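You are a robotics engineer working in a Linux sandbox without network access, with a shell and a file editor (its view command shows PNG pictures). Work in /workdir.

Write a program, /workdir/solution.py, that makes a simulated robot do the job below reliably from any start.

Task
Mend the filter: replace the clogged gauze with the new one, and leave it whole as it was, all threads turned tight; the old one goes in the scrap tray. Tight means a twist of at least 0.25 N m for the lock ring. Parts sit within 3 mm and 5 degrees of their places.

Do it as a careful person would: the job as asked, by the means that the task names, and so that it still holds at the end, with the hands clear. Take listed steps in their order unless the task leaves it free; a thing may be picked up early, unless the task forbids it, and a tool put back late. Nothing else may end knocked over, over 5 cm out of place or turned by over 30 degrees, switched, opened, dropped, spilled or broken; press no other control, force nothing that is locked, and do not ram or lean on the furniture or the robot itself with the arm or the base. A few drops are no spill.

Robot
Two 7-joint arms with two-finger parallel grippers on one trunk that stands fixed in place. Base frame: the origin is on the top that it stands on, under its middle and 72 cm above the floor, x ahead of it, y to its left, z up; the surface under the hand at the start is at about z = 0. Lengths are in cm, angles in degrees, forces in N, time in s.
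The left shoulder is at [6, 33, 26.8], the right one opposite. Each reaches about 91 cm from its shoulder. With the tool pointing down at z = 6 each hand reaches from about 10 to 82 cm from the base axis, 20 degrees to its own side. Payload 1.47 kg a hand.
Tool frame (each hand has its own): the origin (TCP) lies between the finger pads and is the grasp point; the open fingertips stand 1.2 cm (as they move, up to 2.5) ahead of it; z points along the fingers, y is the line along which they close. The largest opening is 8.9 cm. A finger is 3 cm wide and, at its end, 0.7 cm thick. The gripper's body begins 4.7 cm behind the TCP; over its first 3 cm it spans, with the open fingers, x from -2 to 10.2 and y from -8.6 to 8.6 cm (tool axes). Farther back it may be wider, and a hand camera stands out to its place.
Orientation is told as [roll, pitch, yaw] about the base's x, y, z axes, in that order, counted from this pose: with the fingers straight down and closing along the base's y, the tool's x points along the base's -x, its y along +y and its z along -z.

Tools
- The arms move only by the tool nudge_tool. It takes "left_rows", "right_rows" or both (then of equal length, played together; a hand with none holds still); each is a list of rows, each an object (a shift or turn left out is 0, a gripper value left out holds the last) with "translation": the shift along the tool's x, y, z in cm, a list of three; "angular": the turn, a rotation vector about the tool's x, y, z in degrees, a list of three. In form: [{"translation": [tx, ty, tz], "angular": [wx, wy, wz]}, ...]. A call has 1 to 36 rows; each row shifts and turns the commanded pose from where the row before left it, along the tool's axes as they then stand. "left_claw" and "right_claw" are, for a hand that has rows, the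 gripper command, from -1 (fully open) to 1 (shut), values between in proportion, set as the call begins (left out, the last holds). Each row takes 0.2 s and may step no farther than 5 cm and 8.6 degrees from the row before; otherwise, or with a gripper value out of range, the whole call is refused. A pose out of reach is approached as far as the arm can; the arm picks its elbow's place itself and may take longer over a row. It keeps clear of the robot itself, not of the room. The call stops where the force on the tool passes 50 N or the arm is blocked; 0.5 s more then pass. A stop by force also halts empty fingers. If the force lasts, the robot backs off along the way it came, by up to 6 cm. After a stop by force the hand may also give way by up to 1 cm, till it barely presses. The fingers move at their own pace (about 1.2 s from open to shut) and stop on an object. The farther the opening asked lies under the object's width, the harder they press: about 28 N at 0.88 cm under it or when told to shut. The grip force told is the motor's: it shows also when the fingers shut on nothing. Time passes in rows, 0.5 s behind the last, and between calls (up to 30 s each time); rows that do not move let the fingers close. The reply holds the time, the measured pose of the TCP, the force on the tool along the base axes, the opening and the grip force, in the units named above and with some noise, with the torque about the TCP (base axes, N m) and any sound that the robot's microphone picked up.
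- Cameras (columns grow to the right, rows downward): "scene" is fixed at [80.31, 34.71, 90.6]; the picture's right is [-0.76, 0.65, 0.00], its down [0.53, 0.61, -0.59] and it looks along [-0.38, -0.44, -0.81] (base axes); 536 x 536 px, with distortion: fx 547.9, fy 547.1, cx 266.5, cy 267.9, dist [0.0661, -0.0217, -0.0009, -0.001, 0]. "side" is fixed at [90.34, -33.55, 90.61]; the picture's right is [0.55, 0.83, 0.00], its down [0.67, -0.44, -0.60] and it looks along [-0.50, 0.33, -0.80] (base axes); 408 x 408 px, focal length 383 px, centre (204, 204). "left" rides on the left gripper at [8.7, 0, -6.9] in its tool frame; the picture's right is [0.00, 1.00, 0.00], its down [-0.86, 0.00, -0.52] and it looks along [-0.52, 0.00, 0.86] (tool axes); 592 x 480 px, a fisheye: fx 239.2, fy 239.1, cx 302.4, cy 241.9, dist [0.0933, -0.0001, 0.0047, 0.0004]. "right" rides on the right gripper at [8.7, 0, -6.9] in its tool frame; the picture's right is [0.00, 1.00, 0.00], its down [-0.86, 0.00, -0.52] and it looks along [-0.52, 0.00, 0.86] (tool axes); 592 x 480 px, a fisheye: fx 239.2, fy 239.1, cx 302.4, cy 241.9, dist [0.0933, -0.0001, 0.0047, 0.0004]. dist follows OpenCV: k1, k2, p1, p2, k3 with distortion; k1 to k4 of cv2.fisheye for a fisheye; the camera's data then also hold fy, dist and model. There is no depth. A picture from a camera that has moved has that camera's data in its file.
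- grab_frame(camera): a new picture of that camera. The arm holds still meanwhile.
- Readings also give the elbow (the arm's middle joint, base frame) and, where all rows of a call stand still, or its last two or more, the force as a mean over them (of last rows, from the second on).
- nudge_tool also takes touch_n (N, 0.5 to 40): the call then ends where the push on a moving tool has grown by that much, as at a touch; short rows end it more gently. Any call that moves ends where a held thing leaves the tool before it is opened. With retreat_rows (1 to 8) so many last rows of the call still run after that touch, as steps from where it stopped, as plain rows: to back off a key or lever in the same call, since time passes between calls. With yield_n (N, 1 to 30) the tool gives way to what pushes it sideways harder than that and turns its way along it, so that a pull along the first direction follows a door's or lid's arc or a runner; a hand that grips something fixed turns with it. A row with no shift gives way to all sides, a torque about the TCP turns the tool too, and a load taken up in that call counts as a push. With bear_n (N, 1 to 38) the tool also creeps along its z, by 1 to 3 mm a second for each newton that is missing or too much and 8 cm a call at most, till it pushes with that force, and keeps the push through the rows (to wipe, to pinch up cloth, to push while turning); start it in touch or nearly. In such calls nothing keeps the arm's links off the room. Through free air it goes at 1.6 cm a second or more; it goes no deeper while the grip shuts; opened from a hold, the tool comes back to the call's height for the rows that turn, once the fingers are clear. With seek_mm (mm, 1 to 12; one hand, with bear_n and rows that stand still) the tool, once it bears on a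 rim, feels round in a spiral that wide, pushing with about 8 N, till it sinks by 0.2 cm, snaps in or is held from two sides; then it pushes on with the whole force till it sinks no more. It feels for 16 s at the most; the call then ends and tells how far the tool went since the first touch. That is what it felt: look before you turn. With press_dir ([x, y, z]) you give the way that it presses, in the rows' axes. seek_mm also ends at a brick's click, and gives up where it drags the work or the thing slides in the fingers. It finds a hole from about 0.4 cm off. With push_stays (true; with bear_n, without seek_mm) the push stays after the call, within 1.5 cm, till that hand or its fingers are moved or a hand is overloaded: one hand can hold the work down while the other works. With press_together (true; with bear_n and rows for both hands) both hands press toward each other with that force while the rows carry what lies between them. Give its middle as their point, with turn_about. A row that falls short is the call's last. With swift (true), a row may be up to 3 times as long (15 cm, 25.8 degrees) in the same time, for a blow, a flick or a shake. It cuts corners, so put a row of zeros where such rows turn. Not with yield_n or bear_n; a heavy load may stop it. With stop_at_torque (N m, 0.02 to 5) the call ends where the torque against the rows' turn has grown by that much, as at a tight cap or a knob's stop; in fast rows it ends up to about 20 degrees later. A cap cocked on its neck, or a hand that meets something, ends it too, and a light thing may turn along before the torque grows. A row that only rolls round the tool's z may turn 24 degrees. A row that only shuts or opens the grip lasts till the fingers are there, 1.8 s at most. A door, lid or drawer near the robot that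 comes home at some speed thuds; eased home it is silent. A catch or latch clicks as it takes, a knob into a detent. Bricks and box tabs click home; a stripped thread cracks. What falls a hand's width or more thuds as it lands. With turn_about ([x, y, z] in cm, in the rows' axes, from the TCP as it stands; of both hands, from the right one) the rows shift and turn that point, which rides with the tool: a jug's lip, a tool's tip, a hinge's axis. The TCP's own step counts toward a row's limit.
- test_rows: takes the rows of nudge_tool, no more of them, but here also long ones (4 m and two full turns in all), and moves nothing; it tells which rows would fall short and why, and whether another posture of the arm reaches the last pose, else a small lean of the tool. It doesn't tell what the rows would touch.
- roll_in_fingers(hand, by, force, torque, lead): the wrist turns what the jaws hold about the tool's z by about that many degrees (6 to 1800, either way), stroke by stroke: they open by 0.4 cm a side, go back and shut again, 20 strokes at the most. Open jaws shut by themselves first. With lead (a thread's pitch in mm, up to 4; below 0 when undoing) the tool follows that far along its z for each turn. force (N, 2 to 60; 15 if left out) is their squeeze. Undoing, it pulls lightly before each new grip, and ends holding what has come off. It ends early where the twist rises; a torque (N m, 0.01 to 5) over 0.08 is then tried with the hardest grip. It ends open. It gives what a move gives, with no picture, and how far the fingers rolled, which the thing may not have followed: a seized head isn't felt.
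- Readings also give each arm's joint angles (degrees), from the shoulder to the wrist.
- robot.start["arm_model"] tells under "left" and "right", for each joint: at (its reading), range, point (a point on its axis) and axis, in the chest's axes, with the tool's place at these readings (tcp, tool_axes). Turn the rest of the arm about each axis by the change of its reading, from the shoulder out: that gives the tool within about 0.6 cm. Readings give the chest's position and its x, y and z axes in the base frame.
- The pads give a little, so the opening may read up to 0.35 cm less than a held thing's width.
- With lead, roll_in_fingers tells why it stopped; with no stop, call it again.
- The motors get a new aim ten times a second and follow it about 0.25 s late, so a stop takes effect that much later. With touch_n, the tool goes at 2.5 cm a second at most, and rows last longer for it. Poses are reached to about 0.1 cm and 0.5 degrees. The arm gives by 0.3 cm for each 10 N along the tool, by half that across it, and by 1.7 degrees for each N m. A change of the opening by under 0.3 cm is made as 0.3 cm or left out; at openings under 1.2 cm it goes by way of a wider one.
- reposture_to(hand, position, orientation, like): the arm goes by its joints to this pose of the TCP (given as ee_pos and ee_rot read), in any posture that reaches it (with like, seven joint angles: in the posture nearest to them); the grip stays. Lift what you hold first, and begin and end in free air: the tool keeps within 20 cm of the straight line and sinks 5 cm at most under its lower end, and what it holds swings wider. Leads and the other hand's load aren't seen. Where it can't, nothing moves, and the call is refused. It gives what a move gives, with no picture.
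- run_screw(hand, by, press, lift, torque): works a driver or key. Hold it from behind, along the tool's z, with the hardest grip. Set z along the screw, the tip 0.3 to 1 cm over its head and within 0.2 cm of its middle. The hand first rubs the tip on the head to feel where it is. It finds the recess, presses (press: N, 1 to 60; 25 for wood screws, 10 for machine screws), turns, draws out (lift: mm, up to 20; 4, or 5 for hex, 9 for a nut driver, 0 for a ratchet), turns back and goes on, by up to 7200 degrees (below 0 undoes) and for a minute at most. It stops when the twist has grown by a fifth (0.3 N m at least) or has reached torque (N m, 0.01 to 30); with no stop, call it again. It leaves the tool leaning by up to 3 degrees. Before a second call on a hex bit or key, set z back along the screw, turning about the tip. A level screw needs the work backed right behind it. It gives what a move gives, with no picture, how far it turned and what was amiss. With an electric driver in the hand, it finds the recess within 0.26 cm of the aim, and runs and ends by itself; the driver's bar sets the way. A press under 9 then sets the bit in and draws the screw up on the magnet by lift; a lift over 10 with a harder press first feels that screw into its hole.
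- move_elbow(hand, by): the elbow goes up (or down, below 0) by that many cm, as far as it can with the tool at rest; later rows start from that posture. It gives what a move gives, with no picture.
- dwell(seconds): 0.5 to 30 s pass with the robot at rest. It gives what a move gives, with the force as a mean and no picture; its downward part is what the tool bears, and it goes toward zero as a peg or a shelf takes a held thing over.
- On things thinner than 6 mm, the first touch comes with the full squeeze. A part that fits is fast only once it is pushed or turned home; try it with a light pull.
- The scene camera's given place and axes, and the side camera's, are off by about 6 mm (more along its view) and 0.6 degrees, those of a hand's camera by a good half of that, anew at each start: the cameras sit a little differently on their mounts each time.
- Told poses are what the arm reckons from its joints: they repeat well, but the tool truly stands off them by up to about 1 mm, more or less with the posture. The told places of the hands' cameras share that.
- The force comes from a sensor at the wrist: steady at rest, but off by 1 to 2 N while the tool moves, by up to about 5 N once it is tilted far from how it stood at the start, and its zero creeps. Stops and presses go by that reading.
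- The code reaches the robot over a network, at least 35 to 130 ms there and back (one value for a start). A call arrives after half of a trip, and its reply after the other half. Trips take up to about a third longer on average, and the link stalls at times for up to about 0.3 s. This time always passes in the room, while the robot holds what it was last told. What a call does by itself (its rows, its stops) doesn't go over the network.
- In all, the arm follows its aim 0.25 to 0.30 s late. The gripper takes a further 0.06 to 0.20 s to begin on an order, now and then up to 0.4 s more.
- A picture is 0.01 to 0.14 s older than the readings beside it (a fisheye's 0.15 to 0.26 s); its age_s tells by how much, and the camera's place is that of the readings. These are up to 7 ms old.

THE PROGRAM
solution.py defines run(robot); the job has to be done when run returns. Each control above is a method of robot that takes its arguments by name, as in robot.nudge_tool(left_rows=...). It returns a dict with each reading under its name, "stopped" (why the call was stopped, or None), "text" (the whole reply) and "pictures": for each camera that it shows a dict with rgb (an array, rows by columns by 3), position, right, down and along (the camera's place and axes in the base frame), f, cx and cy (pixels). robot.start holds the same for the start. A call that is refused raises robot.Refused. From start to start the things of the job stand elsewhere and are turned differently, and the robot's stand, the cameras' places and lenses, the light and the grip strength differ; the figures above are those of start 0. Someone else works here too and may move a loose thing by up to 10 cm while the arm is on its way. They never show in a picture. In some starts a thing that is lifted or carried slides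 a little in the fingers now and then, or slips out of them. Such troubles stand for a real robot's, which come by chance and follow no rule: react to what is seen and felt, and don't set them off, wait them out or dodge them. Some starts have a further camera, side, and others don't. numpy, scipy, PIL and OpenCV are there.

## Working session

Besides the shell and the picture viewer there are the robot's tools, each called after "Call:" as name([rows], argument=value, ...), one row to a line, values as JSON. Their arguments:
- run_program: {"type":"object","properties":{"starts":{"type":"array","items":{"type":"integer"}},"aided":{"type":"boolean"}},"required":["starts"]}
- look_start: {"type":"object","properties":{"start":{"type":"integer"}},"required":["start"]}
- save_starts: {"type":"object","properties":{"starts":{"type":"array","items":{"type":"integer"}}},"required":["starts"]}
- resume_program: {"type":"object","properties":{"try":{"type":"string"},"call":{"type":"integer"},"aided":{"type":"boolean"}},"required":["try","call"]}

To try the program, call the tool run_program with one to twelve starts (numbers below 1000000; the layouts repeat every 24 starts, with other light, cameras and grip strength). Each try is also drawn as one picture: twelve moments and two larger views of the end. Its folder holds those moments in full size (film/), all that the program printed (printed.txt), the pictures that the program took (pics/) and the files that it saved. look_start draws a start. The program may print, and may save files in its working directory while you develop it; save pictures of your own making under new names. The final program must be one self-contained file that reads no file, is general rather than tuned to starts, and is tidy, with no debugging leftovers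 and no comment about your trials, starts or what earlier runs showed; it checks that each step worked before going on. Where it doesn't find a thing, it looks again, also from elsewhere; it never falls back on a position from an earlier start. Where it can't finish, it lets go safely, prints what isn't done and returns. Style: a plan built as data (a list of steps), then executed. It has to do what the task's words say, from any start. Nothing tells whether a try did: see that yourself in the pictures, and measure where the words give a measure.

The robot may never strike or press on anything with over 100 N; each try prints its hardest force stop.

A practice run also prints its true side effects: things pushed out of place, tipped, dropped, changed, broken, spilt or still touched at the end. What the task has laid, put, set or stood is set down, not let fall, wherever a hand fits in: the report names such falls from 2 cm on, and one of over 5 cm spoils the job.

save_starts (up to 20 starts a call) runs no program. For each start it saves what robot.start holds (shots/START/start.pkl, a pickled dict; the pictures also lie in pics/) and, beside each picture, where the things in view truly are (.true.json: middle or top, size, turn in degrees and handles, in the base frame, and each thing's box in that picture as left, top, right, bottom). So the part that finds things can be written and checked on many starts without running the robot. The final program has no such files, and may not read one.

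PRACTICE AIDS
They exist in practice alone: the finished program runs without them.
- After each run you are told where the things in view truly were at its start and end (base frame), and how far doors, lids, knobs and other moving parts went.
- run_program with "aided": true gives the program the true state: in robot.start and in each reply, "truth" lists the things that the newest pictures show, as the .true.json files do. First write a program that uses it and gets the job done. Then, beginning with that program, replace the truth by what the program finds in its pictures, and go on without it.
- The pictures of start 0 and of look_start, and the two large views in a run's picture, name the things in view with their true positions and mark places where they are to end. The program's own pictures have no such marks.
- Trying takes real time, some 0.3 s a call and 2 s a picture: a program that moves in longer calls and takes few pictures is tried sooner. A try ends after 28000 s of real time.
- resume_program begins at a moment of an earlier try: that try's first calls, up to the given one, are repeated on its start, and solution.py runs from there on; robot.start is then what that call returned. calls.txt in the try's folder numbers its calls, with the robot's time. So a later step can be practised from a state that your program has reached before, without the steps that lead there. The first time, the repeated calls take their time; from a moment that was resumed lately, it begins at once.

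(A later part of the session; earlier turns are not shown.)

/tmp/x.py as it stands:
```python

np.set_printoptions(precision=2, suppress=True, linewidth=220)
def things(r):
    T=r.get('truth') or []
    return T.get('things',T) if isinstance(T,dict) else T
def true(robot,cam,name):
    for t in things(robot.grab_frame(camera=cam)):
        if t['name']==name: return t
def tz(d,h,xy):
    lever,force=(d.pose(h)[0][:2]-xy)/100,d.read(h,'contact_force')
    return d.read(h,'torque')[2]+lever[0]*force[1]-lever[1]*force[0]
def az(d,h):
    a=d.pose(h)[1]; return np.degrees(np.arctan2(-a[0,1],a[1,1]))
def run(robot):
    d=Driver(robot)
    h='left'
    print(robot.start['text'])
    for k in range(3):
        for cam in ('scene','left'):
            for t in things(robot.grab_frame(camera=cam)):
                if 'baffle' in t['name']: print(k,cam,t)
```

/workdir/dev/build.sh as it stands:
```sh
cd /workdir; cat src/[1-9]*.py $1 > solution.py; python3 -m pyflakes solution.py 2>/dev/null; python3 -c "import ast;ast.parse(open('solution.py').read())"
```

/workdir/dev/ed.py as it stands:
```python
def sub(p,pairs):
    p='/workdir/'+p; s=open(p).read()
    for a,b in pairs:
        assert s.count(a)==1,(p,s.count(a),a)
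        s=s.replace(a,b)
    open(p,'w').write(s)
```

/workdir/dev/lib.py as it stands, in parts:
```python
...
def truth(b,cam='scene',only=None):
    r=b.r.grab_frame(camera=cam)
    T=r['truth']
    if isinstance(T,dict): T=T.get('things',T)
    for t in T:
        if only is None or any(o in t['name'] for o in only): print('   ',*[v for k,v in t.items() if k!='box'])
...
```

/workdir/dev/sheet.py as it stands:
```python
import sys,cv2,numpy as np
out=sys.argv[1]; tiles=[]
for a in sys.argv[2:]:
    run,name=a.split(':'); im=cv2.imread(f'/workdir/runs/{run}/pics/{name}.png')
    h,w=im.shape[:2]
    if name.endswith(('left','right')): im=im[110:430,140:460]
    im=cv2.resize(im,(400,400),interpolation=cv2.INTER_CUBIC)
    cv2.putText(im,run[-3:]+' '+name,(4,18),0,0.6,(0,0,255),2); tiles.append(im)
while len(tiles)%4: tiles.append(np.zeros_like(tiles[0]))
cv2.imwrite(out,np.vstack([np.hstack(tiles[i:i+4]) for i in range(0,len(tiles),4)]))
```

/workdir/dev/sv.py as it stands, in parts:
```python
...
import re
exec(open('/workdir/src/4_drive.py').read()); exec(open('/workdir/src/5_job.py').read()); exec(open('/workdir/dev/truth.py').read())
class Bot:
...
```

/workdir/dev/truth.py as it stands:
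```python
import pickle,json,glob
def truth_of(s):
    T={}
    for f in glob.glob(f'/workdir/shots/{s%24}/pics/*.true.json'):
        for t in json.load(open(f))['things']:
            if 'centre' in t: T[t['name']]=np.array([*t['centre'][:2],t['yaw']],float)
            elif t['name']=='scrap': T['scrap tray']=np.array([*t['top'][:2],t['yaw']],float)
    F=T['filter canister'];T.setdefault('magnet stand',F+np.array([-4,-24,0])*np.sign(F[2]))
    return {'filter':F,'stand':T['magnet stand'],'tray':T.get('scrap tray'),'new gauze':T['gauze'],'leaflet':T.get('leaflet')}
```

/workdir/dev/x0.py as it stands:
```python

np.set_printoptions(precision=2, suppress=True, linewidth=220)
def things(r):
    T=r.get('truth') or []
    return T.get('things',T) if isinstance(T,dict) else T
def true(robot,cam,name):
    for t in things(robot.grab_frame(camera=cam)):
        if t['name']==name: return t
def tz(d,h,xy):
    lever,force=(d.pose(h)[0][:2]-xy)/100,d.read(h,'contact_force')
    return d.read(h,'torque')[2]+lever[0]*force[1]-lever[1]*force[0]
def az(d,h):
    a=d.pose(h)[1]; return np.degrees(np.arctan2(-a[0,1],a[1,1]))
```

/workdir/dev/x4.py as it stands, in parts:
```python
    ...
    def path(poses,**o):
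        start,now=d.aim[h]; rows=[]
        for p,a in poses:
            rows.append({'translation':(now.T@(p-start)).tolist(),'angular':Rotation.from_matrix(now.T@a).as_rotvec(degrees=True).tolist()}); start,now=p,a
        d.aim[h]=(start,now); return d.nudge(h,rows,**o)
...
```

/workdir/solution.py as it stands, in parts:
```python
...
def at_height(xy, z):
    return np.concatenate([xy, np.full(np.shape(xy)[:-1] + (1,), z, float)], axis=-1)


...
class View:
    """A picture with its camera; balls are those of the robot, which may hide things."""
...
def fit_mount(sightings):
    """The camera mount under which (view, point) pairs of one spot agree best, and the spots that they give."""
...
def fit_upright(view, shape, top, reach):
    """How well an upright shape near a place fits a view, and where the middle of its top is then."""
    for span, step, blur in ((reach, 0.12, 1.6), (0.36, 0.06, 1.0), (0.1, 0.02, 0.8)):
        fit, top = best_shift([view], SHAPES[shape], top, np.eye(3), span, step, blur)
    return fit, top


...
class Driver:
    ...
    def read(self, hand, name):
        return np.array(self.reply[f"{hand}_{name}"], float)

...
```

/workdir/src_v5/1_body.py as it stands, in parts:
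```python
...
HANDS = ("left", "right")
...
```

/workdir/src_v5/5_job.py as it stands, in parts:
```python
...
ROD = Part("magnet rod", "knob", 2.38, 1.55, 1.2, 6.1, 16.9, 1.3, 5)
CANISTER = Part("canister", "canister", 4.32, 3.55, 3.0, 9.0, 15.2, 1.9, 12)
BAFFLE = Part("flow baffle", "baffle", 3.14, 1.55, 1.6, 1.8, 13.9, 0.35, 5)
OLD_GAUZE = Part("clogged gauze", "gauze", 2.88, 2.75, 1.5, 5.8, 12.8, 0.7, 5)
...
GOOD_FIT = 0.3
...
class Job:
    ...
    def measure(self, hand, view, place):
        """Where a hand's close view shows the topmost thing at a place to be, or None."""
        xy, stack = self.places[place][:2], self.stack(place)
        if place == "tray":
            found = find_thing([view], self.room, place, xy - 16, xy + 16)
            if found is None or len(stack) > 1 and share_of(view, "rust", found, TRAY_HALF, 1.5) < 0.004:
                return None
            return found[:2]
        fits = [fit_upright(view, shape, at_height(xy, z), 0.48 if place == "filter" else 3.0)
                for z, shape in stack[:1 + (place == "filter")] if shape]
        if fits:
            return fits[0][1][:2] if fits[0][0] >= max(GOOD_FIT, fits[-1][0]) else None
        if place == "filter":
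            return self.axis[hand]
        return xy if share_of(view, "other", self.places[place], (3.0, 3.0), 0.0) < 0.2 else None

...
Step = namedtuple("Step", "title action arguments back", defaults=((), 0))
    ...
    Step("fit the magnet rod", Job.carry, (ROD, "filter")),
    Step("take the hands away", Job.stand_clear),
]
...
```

Call:
run_program(starts=[168,169,171,173,176,177,182,183,187,188,189,190])

```text
start 168: the program ran to its end; ended at 865 s after 542 calls; force stops 0; side effects: sf gauze on the floor; picture: runs/079_start168/film.png
truly, at the start (base frame, cm): gauze middle [50.5, -20.4, 2.9], turned -143.0 degrees; filter canister middle [41.0, -15.0, 11.3], turned 90.0 degrees; magnet rod middle [41.0, -15.0, 13.9], turned 90.0 degrees; lock ring middle [41.0, -15.0, 7.3], turned 90.0 degrees; scrap top [45.6, 16.0, 0.4], turned 111.0 degrees; magnet stand middle [37.0, -39.0, 1.5], turned 90.0 degrees; leaflet middle [20.0, 4.4, 13.3], turned 100.0 degrees; scrap tray middle [45.6, 16.0, 1.3], turned 111.0 degrees
truly, at the end (base frame, cm): gauze middle [90.4, -30.4, -70.5], turned -108.0 degrees; flow baffle middle [47.1, -33.0, 0.9], turned 0.0 degrees; filter canister middle [38.0, 3.0, 3.9], turned 50.0 degrees; magnet rod middle [37.0, -39.0, 3.6], turned 150.0 degrees; lock ring middle [37.9, 3.1, 1.2], turned 22.0 degrees; clogged gauze middle [45.0, 16.0, 3.3], turned 88.0 degrees; scrap top [45.6, 16.0, 0.4], turned 111.0 degrees
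Trouble with the step 'fit the new gauze': the part has slipped from the right hand.
Trouble with the step 'fit the new gauze': the new gauze is not found.
Trouble with the step 'fit the new gauze': the new gauze is not found.
Trouble with the step 'fit the new gauze': the new gauze is not found.
Trouble with the step 'fit the new gauze': the filter is not seen as it should be.
Trouble with the step 'fit the new gauze': the filter is not seen as it should be.
Trouble with the step 'fit the new gauze': the filter is not seen as it should be.
Not done: fit the new gauze; fit the flow baffle; fit the canister and ring; run the lock ring on; tighten the lock ring; fit the magnet rod; take the hands away.

start 169: the program ran to its end; ended at 951 s after 596 calls; force stops 0; side effects: none; picture: runs/079_start169/film.png
truly, at the start (base frame, cm): gauze middle [1.8, 22.9, 2.9], turned 109.0 degrees; filter canister middle [9.0, -15.0, 11.3], turned -90.0 degrees; magnet rod middle [9.0, -15.0, 13.9], turned -90.0 degrees; lock ring middle [9.0, -15.0, 7.3], turned -90.0 degrees; scrap top [15.5, -47.1, 0.4], turned -90.0 degrees; leaflet middle [35.1, -24.2, 13.3], turned -83.0 degrees; scrap tray middle [15.5, -47.1, 1.3], turned -90.0 degrees
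truly, at the end (base frame, cm): gauze middle [9.0, -15.1, 9.9], turned -157.0 degrees; filter canister middle [9.0, -15.0, 11.3], turned -86.0 degrees; magnet rod middle [9.1, -15.0, 13.9], turned -150.0 degrees; lock ring middle [9.0, -15.0, 7.3], turned 117.0 degrees; clogged gauze middle [16.0, -46.2, 3.3], turned 155.0 degrees; scrap top [15.5, -47.1, 0.4], turned -90.0 degrees
The filter is mended.

start 171: the program ran to its end; ended at 951 s after 566 calls; force stops 0; side effects: none; picture: runs/079_start171/film.png
truly, at the start (base frame, cm): gauze middle [30.5, -31.3, 2.9], turned 86.0 degrees; filter canister middle [21.0, -15.0, 11.3], turned 90.0 degrees; magnet rod middle [21.0, -15.0, 13.9], turned 90.0 degrees; lock ring middle [21.0, -15.0, 7.3], turned 90.0 degrees; scrap top [16.9, 11.7, 0.4], turned 94.0 degrees; scrap tray middle [16.9, 11.7, 1.3], turned 94.0 degrees
truly, at the end (base frame, cm): flow baffle middle [21.1, -15.1, 13.0], turned 50.0 degrees; filter canister middle [21.0, -15.0, 11.3], turned 122.0 degrees; magnet rod middle [21.0, -15.1, 13.9], turned 89.0 degrees; lock ring middle [21.0, -15.0, 7.3], turned 79.0 degrees; clogged gauze middle [15.0, 11.1, 3.3], turned 89.0 degrees; scrap top [16.9, 11.7, 0.4], turned 94.0 degrees
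Trouble with the step 'fit the flow baffle': the flow baffle is not in the fingers.
Trouble with the step 'fit the flow baffle': the spot for the flow baffle is not as it was thought to be.
The filter is mended.

start 173: the program ran to its end; ended at 988 s after 605 calls; force stops 0; side effects: none; picture: runs/079_start173/film.png
truly, at the start (base frame, cm): gauze middle [16.5, -10.2, 2.9], turned 75.0 degrees; filter canister middle [9.0, -15.0, 11.3], turned -90.0 degrees; magnet rod middle [9.0, -15.0, 13.9], turned -90.0 degrees; lock ring middle [9.0, -15.0, 7.3], turned -90.0 degrees; scrap top [5.8, -49.8, 0.4], turned -96.0 degrees; leaflet middle [35.7, -26.4, 13.3], turned -101.0 degrees; magnet stand middle [13.0, 9.0, 1.5], turned -90.0 degrees
truly, at the end (base frame, cm): gauze middle [9.0, -15.0, 9.9], turned -59.0 degrees; filter canister middle [9.0, -14.9, 11.3], turned -87.0 degrees; magnet rod middle [9.0, -14.9, 13.9], turned -52.0 degrees; lock ring middle [9.0, -15.0, 7.3], turned 112.0 degrees; clogged gauze middle [6.0, -49.9, 3.3], turned 129.0 degrees; scrap top [5.8, -49.8, 0.4], turned -96.0 degrees; scrap tray middle [5.8, -49.8, 1.3], turned -96.0 degrees
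The filter is mended.

start 176: the program ran to its end; ended at 1025 s after 618 calls; force stops 0; side effects: none; picture: runs/079_start176/film.png
truly, at the start (base frame, cm): gauze middle [9.0, 19.6, 2.9], turned -135.0 degrees; filter canister middle [9.0, -15.0, 11.3], turned -90.0 degrees; magnet rod middle [9.0, -15.0, 13.9], turned -90.0 degrees; lock ring middle [9.0, -15.0, 7.3], turned -90.0 degrees; scrap top [5.8, -52.8, 0.4], turned -73.0 degrees; leaflet middle [32.6, -29.2, 13.3], turned -82.0 degrees
truly, at the end (base frame, cm): gauze middle [8.9, -15.0, 9.9], turned 134.0 degrees; filter canister middle [9.0, -15.0, 11.3], turned -103.0 degrees; magnet rod middle [9.0, -15.1, 13.9], turned -59.0 degrees; lock ring middle [9.0, -15.0, 7.3], turned 94.0 degrees; clogged gauze middle [6.0, -53.1, 3.3], turned 94.0 degrees; scrap top [5.8, -52.8, 0.4], turned -73.0 degrees; scrap tray middle [5.8, -52.8, 1.3], turned -73.0 degrees
The filter is mended.

start 177: the program ran to its end; ended at 848 s after 487 calls; force stops 0; side effects: none; picture: runs/079_start177/film.png
truly, at the start (base frame, cm): gauze middle [42.5, -46.1, 2.9], turned 109.0 degrees; filter canister middle [41.0, -15.0, 11.3], turned 90.0 degrees; magnet rod middle [41.0, -15.0, 13.9], turned 90.0 degrees; lock ring middle [41.0, -15.0, 7.3], turned 90.0 degrees; scrap top [45.8, 9.1, 0.4], turned 100.0 degrees; leaflet middle [20.1, -1.5, 13.3], turned 85.0 degrees; magnet stand middle [37.0, -39.0, 1.5], turned 90.0 degrees; scrap tray middle [45.8, 9.1, 1.3], turned 100.0 degrees
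truly, at the end (base frame, cm): gauze middle [41.0, -15.1, 9.9], turned 138.0 degrees; filter canister middle [41.1, -15.0, 11.3], turned 141.0 degrees; magnet rod middle [41.1, -15.0, 13.9], turned -55.0 degrees; lock ring middle [41.0, -15.0, 7.3], turned 135.0 degrees; clogged gauze middle [46.0, 9.0, 3.3], turned 102.0 degrees; scrap top [45.8, 9.1, 0.4], turned 100.0 degrees
The filter is mended.

start 182: the program ran to its end; ended at 1002 s after 625 calls; force stops 0; side effects: none; picture: runs/079_start182/film.png
truly, at the start (base frame, cm): gauze middle [21.9, -28.6, 2.9], turned -142.0 degrees; filter canister middle [11.0, 15.0, 11.3], turned 90.0 degrees; magnet rod middle [11.0, 15.0, 13.9], turned 90.0 degrees; lock ring middle [11.0, 15.0, 7.3], turned 90.0 degrees; scrap top [9.1, 50.0, 0.4], turned 60.0 degrees
truly, at the end (base frame, cm): gauze middle [11.1, 15.1, 9.9], turned 128.0 degrees; filter canister middle [11.0, 15.0, 11.3], turned 86.0 degrees; magnet rod middle [11.0, 14.9, 13.9], turned -16.0 degrees; lock ring middle [11.0, 15.0, 7.3], turned -111.0 degrees; clogged gauze middle [9.0, 50.1, 3.3], turned -114.0 degrees; scrap top [9.1, 50.0, 0.4], turned 60.0 degrees; scrap tray middle [9.1, 50.0, 1.3], turned 60.0 degrees
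The filter is mended.

start 183: the program ran to its end; ended at 1022 s after 646 calls; force stops 0; side effects: none; picture: runs/079_start183/film.png
truly, at the start (base frame, cm): gauze middle [6.2, 5.7, 2.9], turned 1.0 degrees; filter canister middle [9.0, -15.0, 11.3], turned -90.0 degrees; magnet rod middle [9.0, -15.0, 13.9], turned -90.0 degrees; lock ring middle [9.0, -15.0, 7.3], turned -90.0 degrees; scrap top [2.2, -51.1, 0.4], turned -114.0 degrees; leaflet middle [31.8, -48.2, 13.3], turned -84.0 degrees
truly, at the end (base frame, cm): gauze middle [9.0, -14.9, 9.9], turned -165.0 degrees; filter canister middle [9.0, -15.0, 11.3], turned -90.0 degrees; magnet rod middle [9.0, -15.1, 13.9], turned 166.0 degrees; lock ring middle [9.0, -15.0, 7.3], turned 86.0 degrees; clogged gauze middle [2.0, -50.9, 3.3], turned 104.0 degrees; scrap top [2.2, -51.1, 0.4], turned -114.0 degrees; scrap tray middle [2.2, -51.1, 1.3], turned -114.0 degrees; leaflet middle [31.8, -48.2, 13.3], turned -84.0 degrees
The filter is mended.

start 187: the program ran to its end; ended at 1085 s after 680 calls; force stops 0; side effects: none; picture: runs/079_start187/film.png
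truly, at the start (base frame, cm): gauze middle [1.7, 8.6, 2.9], turned 93.0 degrees; filter canister middle [9.0, -15.0, 11.3], turned -90.0 degrees; magnet rod middle [9.0, -15.0, 13.9], turned -90.0 degrees; lock ring middle [9.0, -15.0, 7.3], turned -90.0 degrees; scrap top [4.6, -48.8, 0.4], turned -118.0 degrees; leaflet middle [31.9, -32.4, 13.3], turned -77.0 degrees
truly, at the end (base frame, cm): gauze middle [8.9, -15.0, 9.9], turned 93.0 degrees; filter canister middle [8.9, -15.0, 11.3], turned -90.0 degrees; magnet rod middle [9.0, -15.0, 13.9], turned -45.0 degrees; lock ring middle [9.0, -15.0, 7.3], turned 135.0 degrees; clogged gauze middle [5.0, -49.0, 3.3], turned 91.0 degrees; scrap top [4.6, -48.8, 0.4], turned -118.0 degrees; scrap tray middle [4.6, -48.8, 1.3], turned -118.0 degrees
The filter is mended.

start 188: the program ran to its end; ended at 1015 s after 597 calls; force stops 0; side effects: none; picture: runs/079_start188/film.png
truly, at the start (base frame, cm): gauze middle [22.1, -3.3, 2.9], turned -66.0 degrees; filter canister middle [11.0, 10.0, 11.3], turned 90.0 degrees; magnet rod middle [11.0, 10.0, 13.9], turned 90.0 degrees; lock ring middle [11.0, 10.0, 7.3], turned 90.0 degrees; scrap top [11.2, 49.0, 0.4], turned 96.0 degrees; scrap tray middle [11.2, 49.0, 1.3], turned 96.0 degrees
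truly, at the end (base frame, cm): gauze middle [11.1, 9.9, 9.9], turned -67.0 degrees; filter canister middle [11.0, 10.1, 11.3], turned 83.0 degrees; magnet rod middle [11.1, 10.0, 13.9], turned 90.0 degrees; lock ring middle [11.0, 10.0, 7.3], turned 105.0 degrees; clogged gauze middle [11.1, 49.0, 3.3], turned -165.0 degrees; scrap top [11.2, 49.0, 0.4], turned 96.0 degrees; scrap tray middle [11.2, 49.0, 1.3], turned 96.0 degrees
The filter is mended.

start 189: the program ran to its end; ended at 1094 s after 658 calls; force stops 0; side effects: none; picture: runs/079_start189/film.png
truly, at the start (base frame, cm): gauze middle [3.4, -16.8, 2.9], turned 86.0 degrees; filter canister middle [6.0, 15.0, 11.3], turned 90.0 degrees; magnet rod middle [6.0, 15.0, 13.9], turned 90.0 degrees; lock ring middle [6.0, 15.0, 7.3], turned 90.0 degrees; scrap top [1.0, 50.0, 0.4], turned 103.0 degrees
truly, at the end (base frame, cm): gauze middle [6.0, 15.0, 9.9], turned 116.0 degrees; filter canister middle [6.0, 15.1, 11.3], turned 89.0 degrees; magnet rod middle [5.9, 15.1, 13.9], turned 82.0 degrees; lock ring middle [6.0, 15.0, 7.3], turned -141.0 degrees; clogged gauze middle [1.1, 49.9, 3.3], turned -71.0 degrees; scrap top [1.0, 50.0, 0.4], turned 103.0 degrees; scrap tray middle [1.0, 50.0, 1.3], turned 103.0 degrees
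The filter is mended.

start 190: the program ran to its end; ended at 1085 s after 694 calls; force stops 0; side effects: none; picture: runs/079_start190/film.png
truly, at the start (base frame, cm): gauze middle [30.0, 4.1, 2.9], turned -32.0 degrees; filter canister middle [16.0, 20.0, 11.3], turned 90.0 degrees; magnet rod middle [16.0, 20.0, 13.9], turned 90.0 degrees; lock ring middle [16.0, 20.0, 7.3], turned 90.0 degrees; scrap top [20.8, 41.4, 0.4], turned 97.0 degrees; magnet stand middle [12.0, -4.0, 1.5], turned 90.0 degrees; scrap tray middle [20.8, 41.4, 1.3], turned 97.0 degrees
truly, at the end (base frame, cm): filter canister middle [16.0, 20.1, 11.3], turned 85.0 degrees; magnet rod middle [15.9, 20.0, 13.9], turned -3.0 degrees; lock ring middle [16.0, 20.0, 7.3], turned -167.0 degrees; clogged gauze middle [21.1, 41.0, 3.3], turned 148.0 degrees; scrap top [20.8, 41.4, 0.4], turned 97.0 degrees
Trouble with the step 'fit the new gauze': the part has slipped from the right hand.
Trouble with the step 'fit the magnet rod': the part has slipped from the right hand.
The filter is mended.
```

```bash
cd /workdir && cp solution.py dev/good_079.py; ls runs/079_start168/pics | grep png | tr '\n' ' '; echo; grep grab_frame runs/079_start168/calls.txt | awk '{print $1":"$2}' | tr '\n' ' '; python3 -c "
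import pickle,numpy as np; r=pickle.load(open('dev/rooms.pkl','rb'))
print()
for k in r: print(k, np.round(r[k][0]).ravel(), end=' | ')"
```

```text
000_left.png 000_right.png 000_scene.png 000_side.png 005_left.png 010_right.png 015_left.png 019_right.png 033_left.png 037_left.png 040_left.png 044_left.png 049_left.png 060_right.png 064_right.png 068_right.png 071_right.png 075_right.png 080_right.png 096_right.png 111_right.png 116_right.png 150_right.png 196_right.png 209_right.png 214_right.png 228_right.png 232_right.png 254_right.png 257_right.png 270_right.png 274_right.png 294_right.png 315_right.png 319_right.png 342_right.png 344_scene.png 346_right.png 348_left.png 350_side.png 354_left.png 357_right.png 360_left.png 363_right.png 372_left.png 378_left.png 384_left.png 390_left.png 399_right.png 410_right.png 412_scene.png 414_right.png 416_left.png 418_side.png 422_left.png 425_right.png 432_left.png 436_right.png 441_left.png 455_right.png 458_right.png 463_right.png 467_right.png 478_right.png 480_scene.png 482_right.png 484_left.png 486_side.png 490_left.png 493_right.png 497_left.png 503_right.png 507_left.png 526_right.png 535_right.png 538_right.png 541_right.png 548_right.png 552_right.png 555_right.png 558_right.png 562_right.png 566_right.png 569_right.png 572_right.png 575_right.png 579_right.png 582_right.png 585_right.png 588_right.png 
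4:5.2 8:13.2 12:22.0 15:27.9 26:47.6 29:53.3 32:57.1 35:63.3 39:70.6 48:85.8 51:91.7 54:98.6 57:102.0 60:108.2 64:116.0 77:136.9 90:157.3 94:162.3 124:206.6 164:302.5 176:321.8 180:327.1 193:348.1 197:353.2 217:387.5 220:391.2 232:408.1 236:412.6 255:439.5 275:465.3 279:470.0 301:501.2 303:502.4 305:503.6 307:504.8 309:505.9 313:512.8 316:518.4 319:521.6 322:526.4 330:537.5 336:544.4 342:553.2 347:560.5 356:581.7 366:603.9 368:605.1 370:606.2 372:607.4 374:608.6 378:615.2 381:618.7 388:630.3 392:635.6 396:642.4 410:667.7 413:670.1 417:674.8 421:681.3 432:705.2 434:706.4 436:707.5 438:708.7 440:709.9 444:714.5 447:722.9 451:727.0 457:734.0 461:738.9 475:769.5 483:785.9 486:791.5 489:795.4 496:807.1 500:816.8 503:819.0 506:822.9 509:826.6 513:830.4 516:834.1 519:838.5 522:841.9 526:846.0 529:848.8 532:855.4 535:858.2 
0 [-10. -80.  61.  49.] | 1 [ -9. -79.  63.  50.] | 2 [-13. -80.  60.  50.] | 3 [-29. -80.  42.  49.] | 4 [-13. -39.  41.  88.] | 5 [-10. -81.  62.  48.] | 6 [ -4. -80.  61.  49.] | 7 [-35. -53.  35.  74.] | 8 [-10. -80.  62.  50.] | 9 [-10. -79.  62.  49.] | 10 [-12. -80.  61.  49.] | 11 [-11. -70.  60.  60.] | 12 [-36. -44.  36.  84.] | 13 [-27. -44.  35.  84.] | 14 [-41. -51.  31.  79.] | 15 [ -9. -79.  63.  50.] | 16 [ -1. -78.  61.  51.] | 17 [-10. -49.  64.  83.] | 18 [-11. -69.  60.  61.] | 19 [ -9. -80.  62.  48.] | 20 [-41. -54.  30.  74.] | 21 [-46. -51.  26.  78.] | 22 [-36. -43.  35.  85.] | 23 [-37. -45.  35.  84.] | 
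```

```bash
cd /workdir && sed -n 277,302p runs/079_start168/calls.txt; python3 dev/sheet.py view/s1.png 079_start168:319_right 079_start168:342_right 079_start168:344_scene 079_start168:350_side 079_start168:526_right 079_start168:535_right 079_start168:538_right 079_start168:541_right
cat > dev/x_baffle.py <<'EOF'
def run(robot):
    print(robot.start['text'])
    for k in range(3):
        for cam in ('scene','right'):
            for t in things(robot.grab_frame(camera=cam)):
                if t['name']=='gauze': print(k,cam,t)
EOF
```

```text
277 468.9 s reposture_to
278 470.0 s dwell
279 470.0 s grab_frame
280 471.1 s nudge_tool
281 472.2 s nudge_tool
282 473.3 s dwell
283 475.5 s nudge_tool
284 476.3 s nudge_tool
285 477.4 s dwell
286 478.3 s nudge_tool
287 479.3 s dwell
288 480.1 s nudge_tool
289 481.2 s dwell
290 482.0 s nudge_tool
291 483.1 s dwell
292 485.3 s nudge_tool
293 488.5 s nudge_tool
294 492.7 s nudge_tool
295 494.1 s nudge_tool
296 494.9 s nudge_tool
297 497.3 s nudge_tool
298 498.3 s nudge_tool
299 500.1 s reposture_to
300 501.2 s dwell
301 501.2 s grab_frame
302 502.4 s dwell
```

View /workdir/view/s1.png

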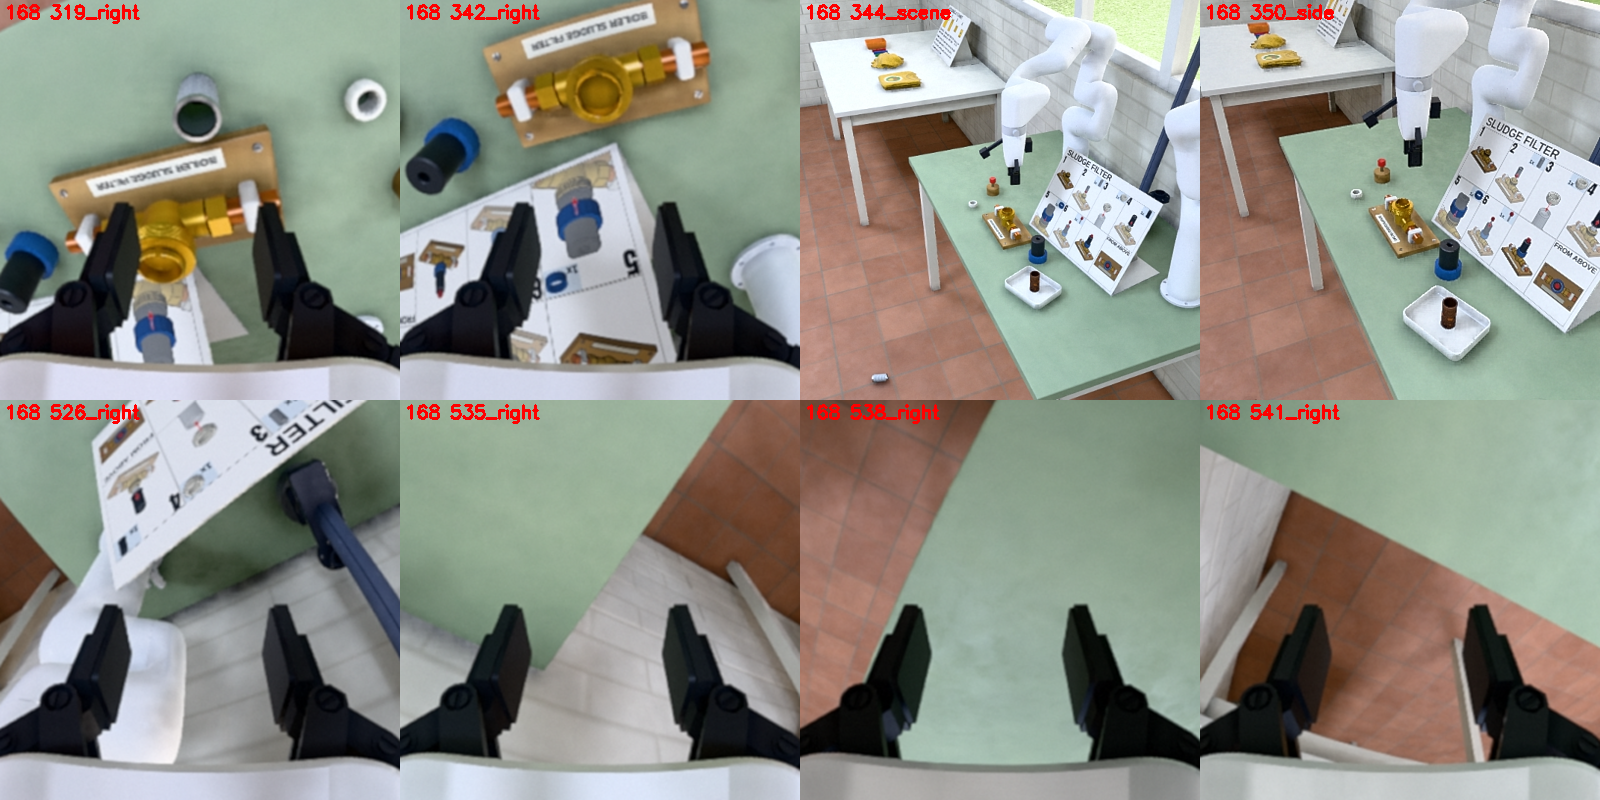

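```bash
cd /workdir && cat dev/x0.py dev/x_baffle.py > /tmp/x.py; sh dev/build.sh /tmp/x.py
```

```text
(no output)
```

Call:
resume_program(try="079_start168", call=294, aided=true)

```text
start 168: the program ran to its end; ended at 493 s after 6 calls; force stops 0; side effects: sf gauze on the floor; picture: runs/080_start168/film.png
truly, at the start (base frame, cm): gauze middle [50.5, -20.4, 2.9], turned -143.0 degrees; filter canister middle [41.0, -15.0, 11.3], turned 90.0 degrees; magnet rod middle [41.0, -15.0, 13.9], turned 90.0 degrees; lock ring middle [41.0, -15.0, 7.3], turned 90.0 degrees; scrap top [45.6, 16.0, 0.4], turned 111.0 degrees; magnet stand middle [37.0, -39.0, 1.5], turned 90.0 degrees; leaflet middle [20.0, 4.4, 13.3], turned 100.0 degrees; scrap tray middle [45.6, 16.0, 1.3], turned 111.0 degrees
truly, at the end (base frame, cm): gauze middle [74.1, -25.6, -54.0], turned -108.0 degrees; flow baffle middle [47.1, -33.0, 0.9], turned 0.0 degrees; filter canister middle [38.0, 3.0, 3.9], turned 50.0 degrees; magnet rod middle [37.0, -39.0, 3.6], turned 150.0 degrees; lock ring middle [37.9, 3.1, 1.2], turned 22.0 degrees; clogged gauze middle [45.0, 16.0, 3.3], turned 88.0 degrees; scrap top [45.6, 16.0, 0.4], turned 111.0 degrees; magnet stand middle [37.0, -39.0, 1.5], turned 90.0 degrees; leaflet middle [20.0, 4.4, 13.3], turned 100.0 degrees; scrap tray middle [45.6, 16.0, 1.3], turned 111.0 degrees
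t: 492.7
left_ee_pos: [17.91, 84.12, 42.54]
left_ee_rot: [-14.0, 21.9, -104.5]
left_contact_force: [0.0, -0.2, -0.1]
left_torque: [0.07, 0.01, 0.01]
left_width: 6.0
left_finger_force: 0.2
left_joint angles: [37.9, 15.8, -118.6, 99.9, 1.2, 65.1, -0.9]
left_elbow: [13.2, 33.2, 55.68]
right_ee_pos: [50.44, -20.28, 14.8]
right_ee_rot: [0.1, 0.5, 165.1]
right_contact_force: [0.5, 0.6, 0.0]
right_torque: [-0.09, 0.08, 0.01]
right_width: 2.16
right_finger_force: 0.1
right_joint angles: [10.2, 4.1, 5.9, 126.2, -0.9, 49.4, 31.6]
right_elbow: [13.08, -31.19, 55.7]
right joints allow a turn about the tool's z of: [140.0, -200.0]
chest position: [0.0, -0.01, 26.79]
chest axes: [[1.0, 0.0, 0.0], [0.0, 1.0, 0.0], [0.0, 0.0, 1.0]]
heard: thud
stopped in row 17 (right hand): the held thing left the tool; the commanded pose is now the measured one
0 scene {'name': 'gauze', 'centre': [63.0, -24.4, -1.5], 'size': [2.9, 2.9, 5.8], 'yaw': -61.0, 'tilt': 155, 'foot_top_z': [-4.9, 1.9]}
0 right {'name': 'gauze', 'centre': [66.1, -24.8, -15.0], 'size': [2.9, 2.9, 5.8], 'yaw': -81.0, 'tilt': 109, 'foot_top_z': [-17.9, -12.1]}
1 scene {'name': 'gauze', 'centre': [68.2, -25.0, -30.3], 'size': [2.9, 2.9, 5.8], 'yaw': -124.0, 'tilt': 44, 'foot_top_z': [-33.8, -26.8]}
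1 right {'name': 'gauze', 'centre': [70.4, -25.2, -50.4], 'size': [2.9, 2.9, 5.8], 'yaw': -126.0, 'tilt': 23, 'foot_top_z': [-53.8, -47.0]}
2 scene {'name': 'gauze', 'centre': [72.9, -25.4, -66.5], 'size': [2.9, 2.9, 5.8], 'yaw': -95.0, 'tilt': 93, 'foot_top_z': [-68.6, -64.4]}
2 right {'name': 'gauze', 'centre': [73.6, -25.5, -57.2], 'size': [2.9, 2.9, 5.8], 'yaw': -103.0, 'tilt': 74, 'foot_top_z': [-59.8, -54.5]}
```

```bash
cd /workdir && sh dev/build.sh && cmp solution.py dev/good_079.py && echo restored
```

```text
restored
```

```bash
cd /workdir && cat > dev/fp.py <<'EOF'
import json,sys,glob,os
exec(open('/workdir/solution.py').read())
def load(run,name,mount=np.zeros(6)):
    p=json.load(open(f'/workdir/runs/{run}/pics/{name}.json')); p['rgb']=cv2.imread(f'/workdir/runs/{run}/pics/{name}.png')[...,::-1]
    return View(p,np.array([[0,0,-100,1.0]]),mount)
def calib(run,hand,xy):
    names=sorted(os.path.basename(f)[:-4] for f in glob.glob(f'/workdir/runs/{run}/pics/*_{hand}.png'))
    s=[]
    for n in names[3:]:
        v=load(run,n); fit,top=fit_upright(v,'knob',at_height(np.array(xy,float),16.9),1.5)
        if fit>0.3: s.append((v,top))
        if len(s)==5: break
    m,sp=fit_mount(s); return m,sp.mean(0)
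if __name__=='__main__':
    run,hand=sys.argv[1:3]; m,xy=calib(run,hand,list(map(float,sys.argv[3:5])))
    for n in sys.argv[5:]:
        v=load(run,n+'_'+hand,m)
        fit,top=fit_upright(v,'gauze',at_height(xy,12.8),0.48)
        print(n,'%.3f'%fit,(top[:2]-xy).round(2),(v.eye[:2]-xy).round(1),v.eye[2].round(1))
EOF
python3 dev/fp.py 079_start168 right 41 -15 257 274 342 410 478 548 552 555 558 562 566 569 572 575 579 582 585 588; python3 dev/fp.py 075_start167 right 16 10 374 428 481 585 607; grep -o 'filter canister middle[^;]*' -m1 runs/075_start167/printed.txt | head -1;  python3 dev/sheet.py view/s1.png 079_start168:478_right 079_start168:548_right 079_start168:552_right 079_start168:555_right
```

```text
257 0.057 [-0.2  -0.16] [ 11.7 -15. ] 17.8
274 0.472 [-0.1  0. ] [5.7 3. ] 28.8
342 0.227 [ 0.88 -0.42] [ 6.2 -1.9] 28.8
410 0.117 [-0.7  -0.94] [-1.4  6.2] 28.8
478 0.154 [-0.94  0.  ] [-6.5  0.2] 28.8
548 0.301 [-0.92 -0.86] [-4.7 -4.5] 28.8
552 0.162 [-0.64  0.94] [-3.   5.7] 28.8
555 0.149 [-0.58  0.92] [-3.   5.7] 28.8
558 0.219 [0.68 0.64] [5.7 3.1] 28.8
562 0.126 [-0.66 -0.94] [-1.4  6.3] 28.8
566 0.128 [-0.64 -0.92] [-1.4  6.3] 28.8
569 0.158 [-0.94 -0.02] [-6.5  0.3] 28.8
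572 0.181 [0.7  0.78] [3.4 5.5] 28.8
575 0.178 [-0.44  0.9 ] [-3.   5.7] 28.8
579 0.098 [-0.7  -0.24] [-1.5  6.3] 28.8
582 0.234 [-0.76  0.94] [-4.4  4.8] 28.8
585 0.100 [-0.36  0.32] [-0.2 -6.4] 28.8
588 0.222 [-0.82 -0.94] [-3.4 -5.5] 28.8<string>:589: RuntimeWarning: Mean of empty slice.
numpy/_core/_methods.py:144: RuntimeWarning: invalid value encountered in scalar divide
  ret = ret.dtype.type(ret / rcount)
/workdir/dev/fp.py:13: RuntimeWarning: Mean of empty slice.
  m,sp=fit_mount(s); return m,sp.mean(0)
Traceback (most recent call last):
  File "/workdir/dev/fp.py", line 18, in <module>
    fit,top=fit_upright(v,'gauze',at_height(xy,12.8),0.48)
                                  ~~~~~~~~~^^^^^^^^^
  File "<string>", line 92, in at_height
ValueError: zero-dimensional arrays cannot be concatenated
```

View /workdir/view/s1.png

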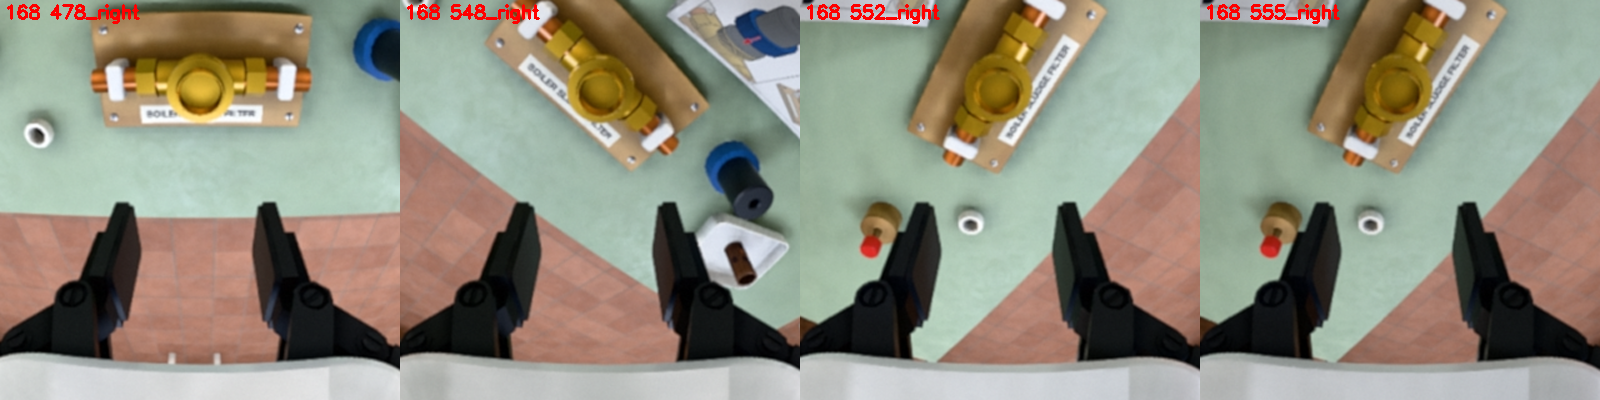

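```bash
cd /workdir && cat > dev/fp2.py <<'EOF'
import sys,pickle,warnings
runs=sys.argv[1:]; __name__='x'
exec(open('/workdir/dev/fp.py').read()); exec(open('/workdir/dev/truth.py').read())
for run in runs:
    n=int(run.split('start')[1]); F=truth_of(n%24)['filter'][:2]
    for hand in HANDS:
        try: m,xy=calib(run,hand,F)
        except Exception as e: print(run,hand,'no calib'); continue
        for f in sorted(glob.glob(f'/workdir/runs/{run}/pics/*_{hand}.json'))[8:]:
            p=json.load(open(f)); ray=np.r_[xy,13]-p['position']; d=np.linalg.norm(ray)
            if d>24 or ray@p['along']<0.8*d: continue
            name=os.path.basename(f)[:-5]; v=load(run,name,m)
            fits=[(*fit_upright(v,P.shape,at_height(xy,P.seat),0.48),P.shape) for P in (ROD,CANISTER,BAFFLE,OLD_GAUZE)]
            fit,top,shape=max(fits,key=lambda f:f[0])
            print(run,name,shape,'%.3f %.2f'%(fit,np.linalg.norm(top[:2]-xy)),flush=True)
EOF
export OMP_NUM_THREADS=1 OPENBLAS_NUM_THREADS=1
(timeout 540 python3 dev/fp2.py $(ls runs | grep '^079') > /tmp/f0.txt 2>&1 &) ; timeout 540 python3 dev/fp2.py $(ls runs | grep -E '^077|^075') > /tmp/f1.txt 2>&1; sleep 5; cat /tmp/f0.txt /tmp/f1.txt | wc -l; cat /tmp/f0.txt /tmp/f1.txt | awk '$4>=0.3 && $5>0.35' | head -40; cat /tmp/f0.txt /tmp/f1.txt | awk '$4>=0.3 && $5<=0.35{n[$3]++; if(!($3 in m)||$4<m[$3])m[$3]=$4} END{for(k in n)print k,n[k],m[k]}'; grep -h -E 'no calib|Error' /tmp/f0.txt /tmp/f1.txt | head
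```

```text
695
079_start168 548_right gauze 0.301 1.26
canister 241 0.366
gauze 148 0.418
baffle 148 0.331
knob 78 0.333
```

```bash
cd /workdir && python3 - <<'EOF'
exec(open('dev/ed.py').read())
sub('src/5_job.py',[
('''            return fits[0][1][:2] if fits[0][0] >= max(GOOD_FIT, fits[-1][0]) else None
''','''            fit, top = fits[0]
            centred = place != "filter" or np.linalg.norm(top[:2] - self.axis[hand]) < 0.8
            return top[:2] if centred and fit >= max(GOOD_FIT, fits[-1][0]) else None
'''),
('Step("take the hands away", Job.stand_clear)','Step("stand clear of the mended filter", Job.stand_clear)')])
EOF
sh dev/build.sh && awk 'length>120' solution.py; diff dev/good_079.py solution.py
```

```text
1142c1142,1144
<             return fits[0][1][:2] if fits[0][0] >= max(GOOD_FIT, fits[-1][0]) else None
---
>             fit, top = fits[0]
>             centred = place != "filter" or np.linalg.norm(top[:2] - self.axis[hand]) < 0.8
>             return top[:2] if centred and fit >= max(GOOD_FIT, fits[-1][0]) else None
1572c1574
<     Step("take the hands away", Job.stand_clear),
---
>     Step("stand clear of the mended filter", Job.stand_clear),
```

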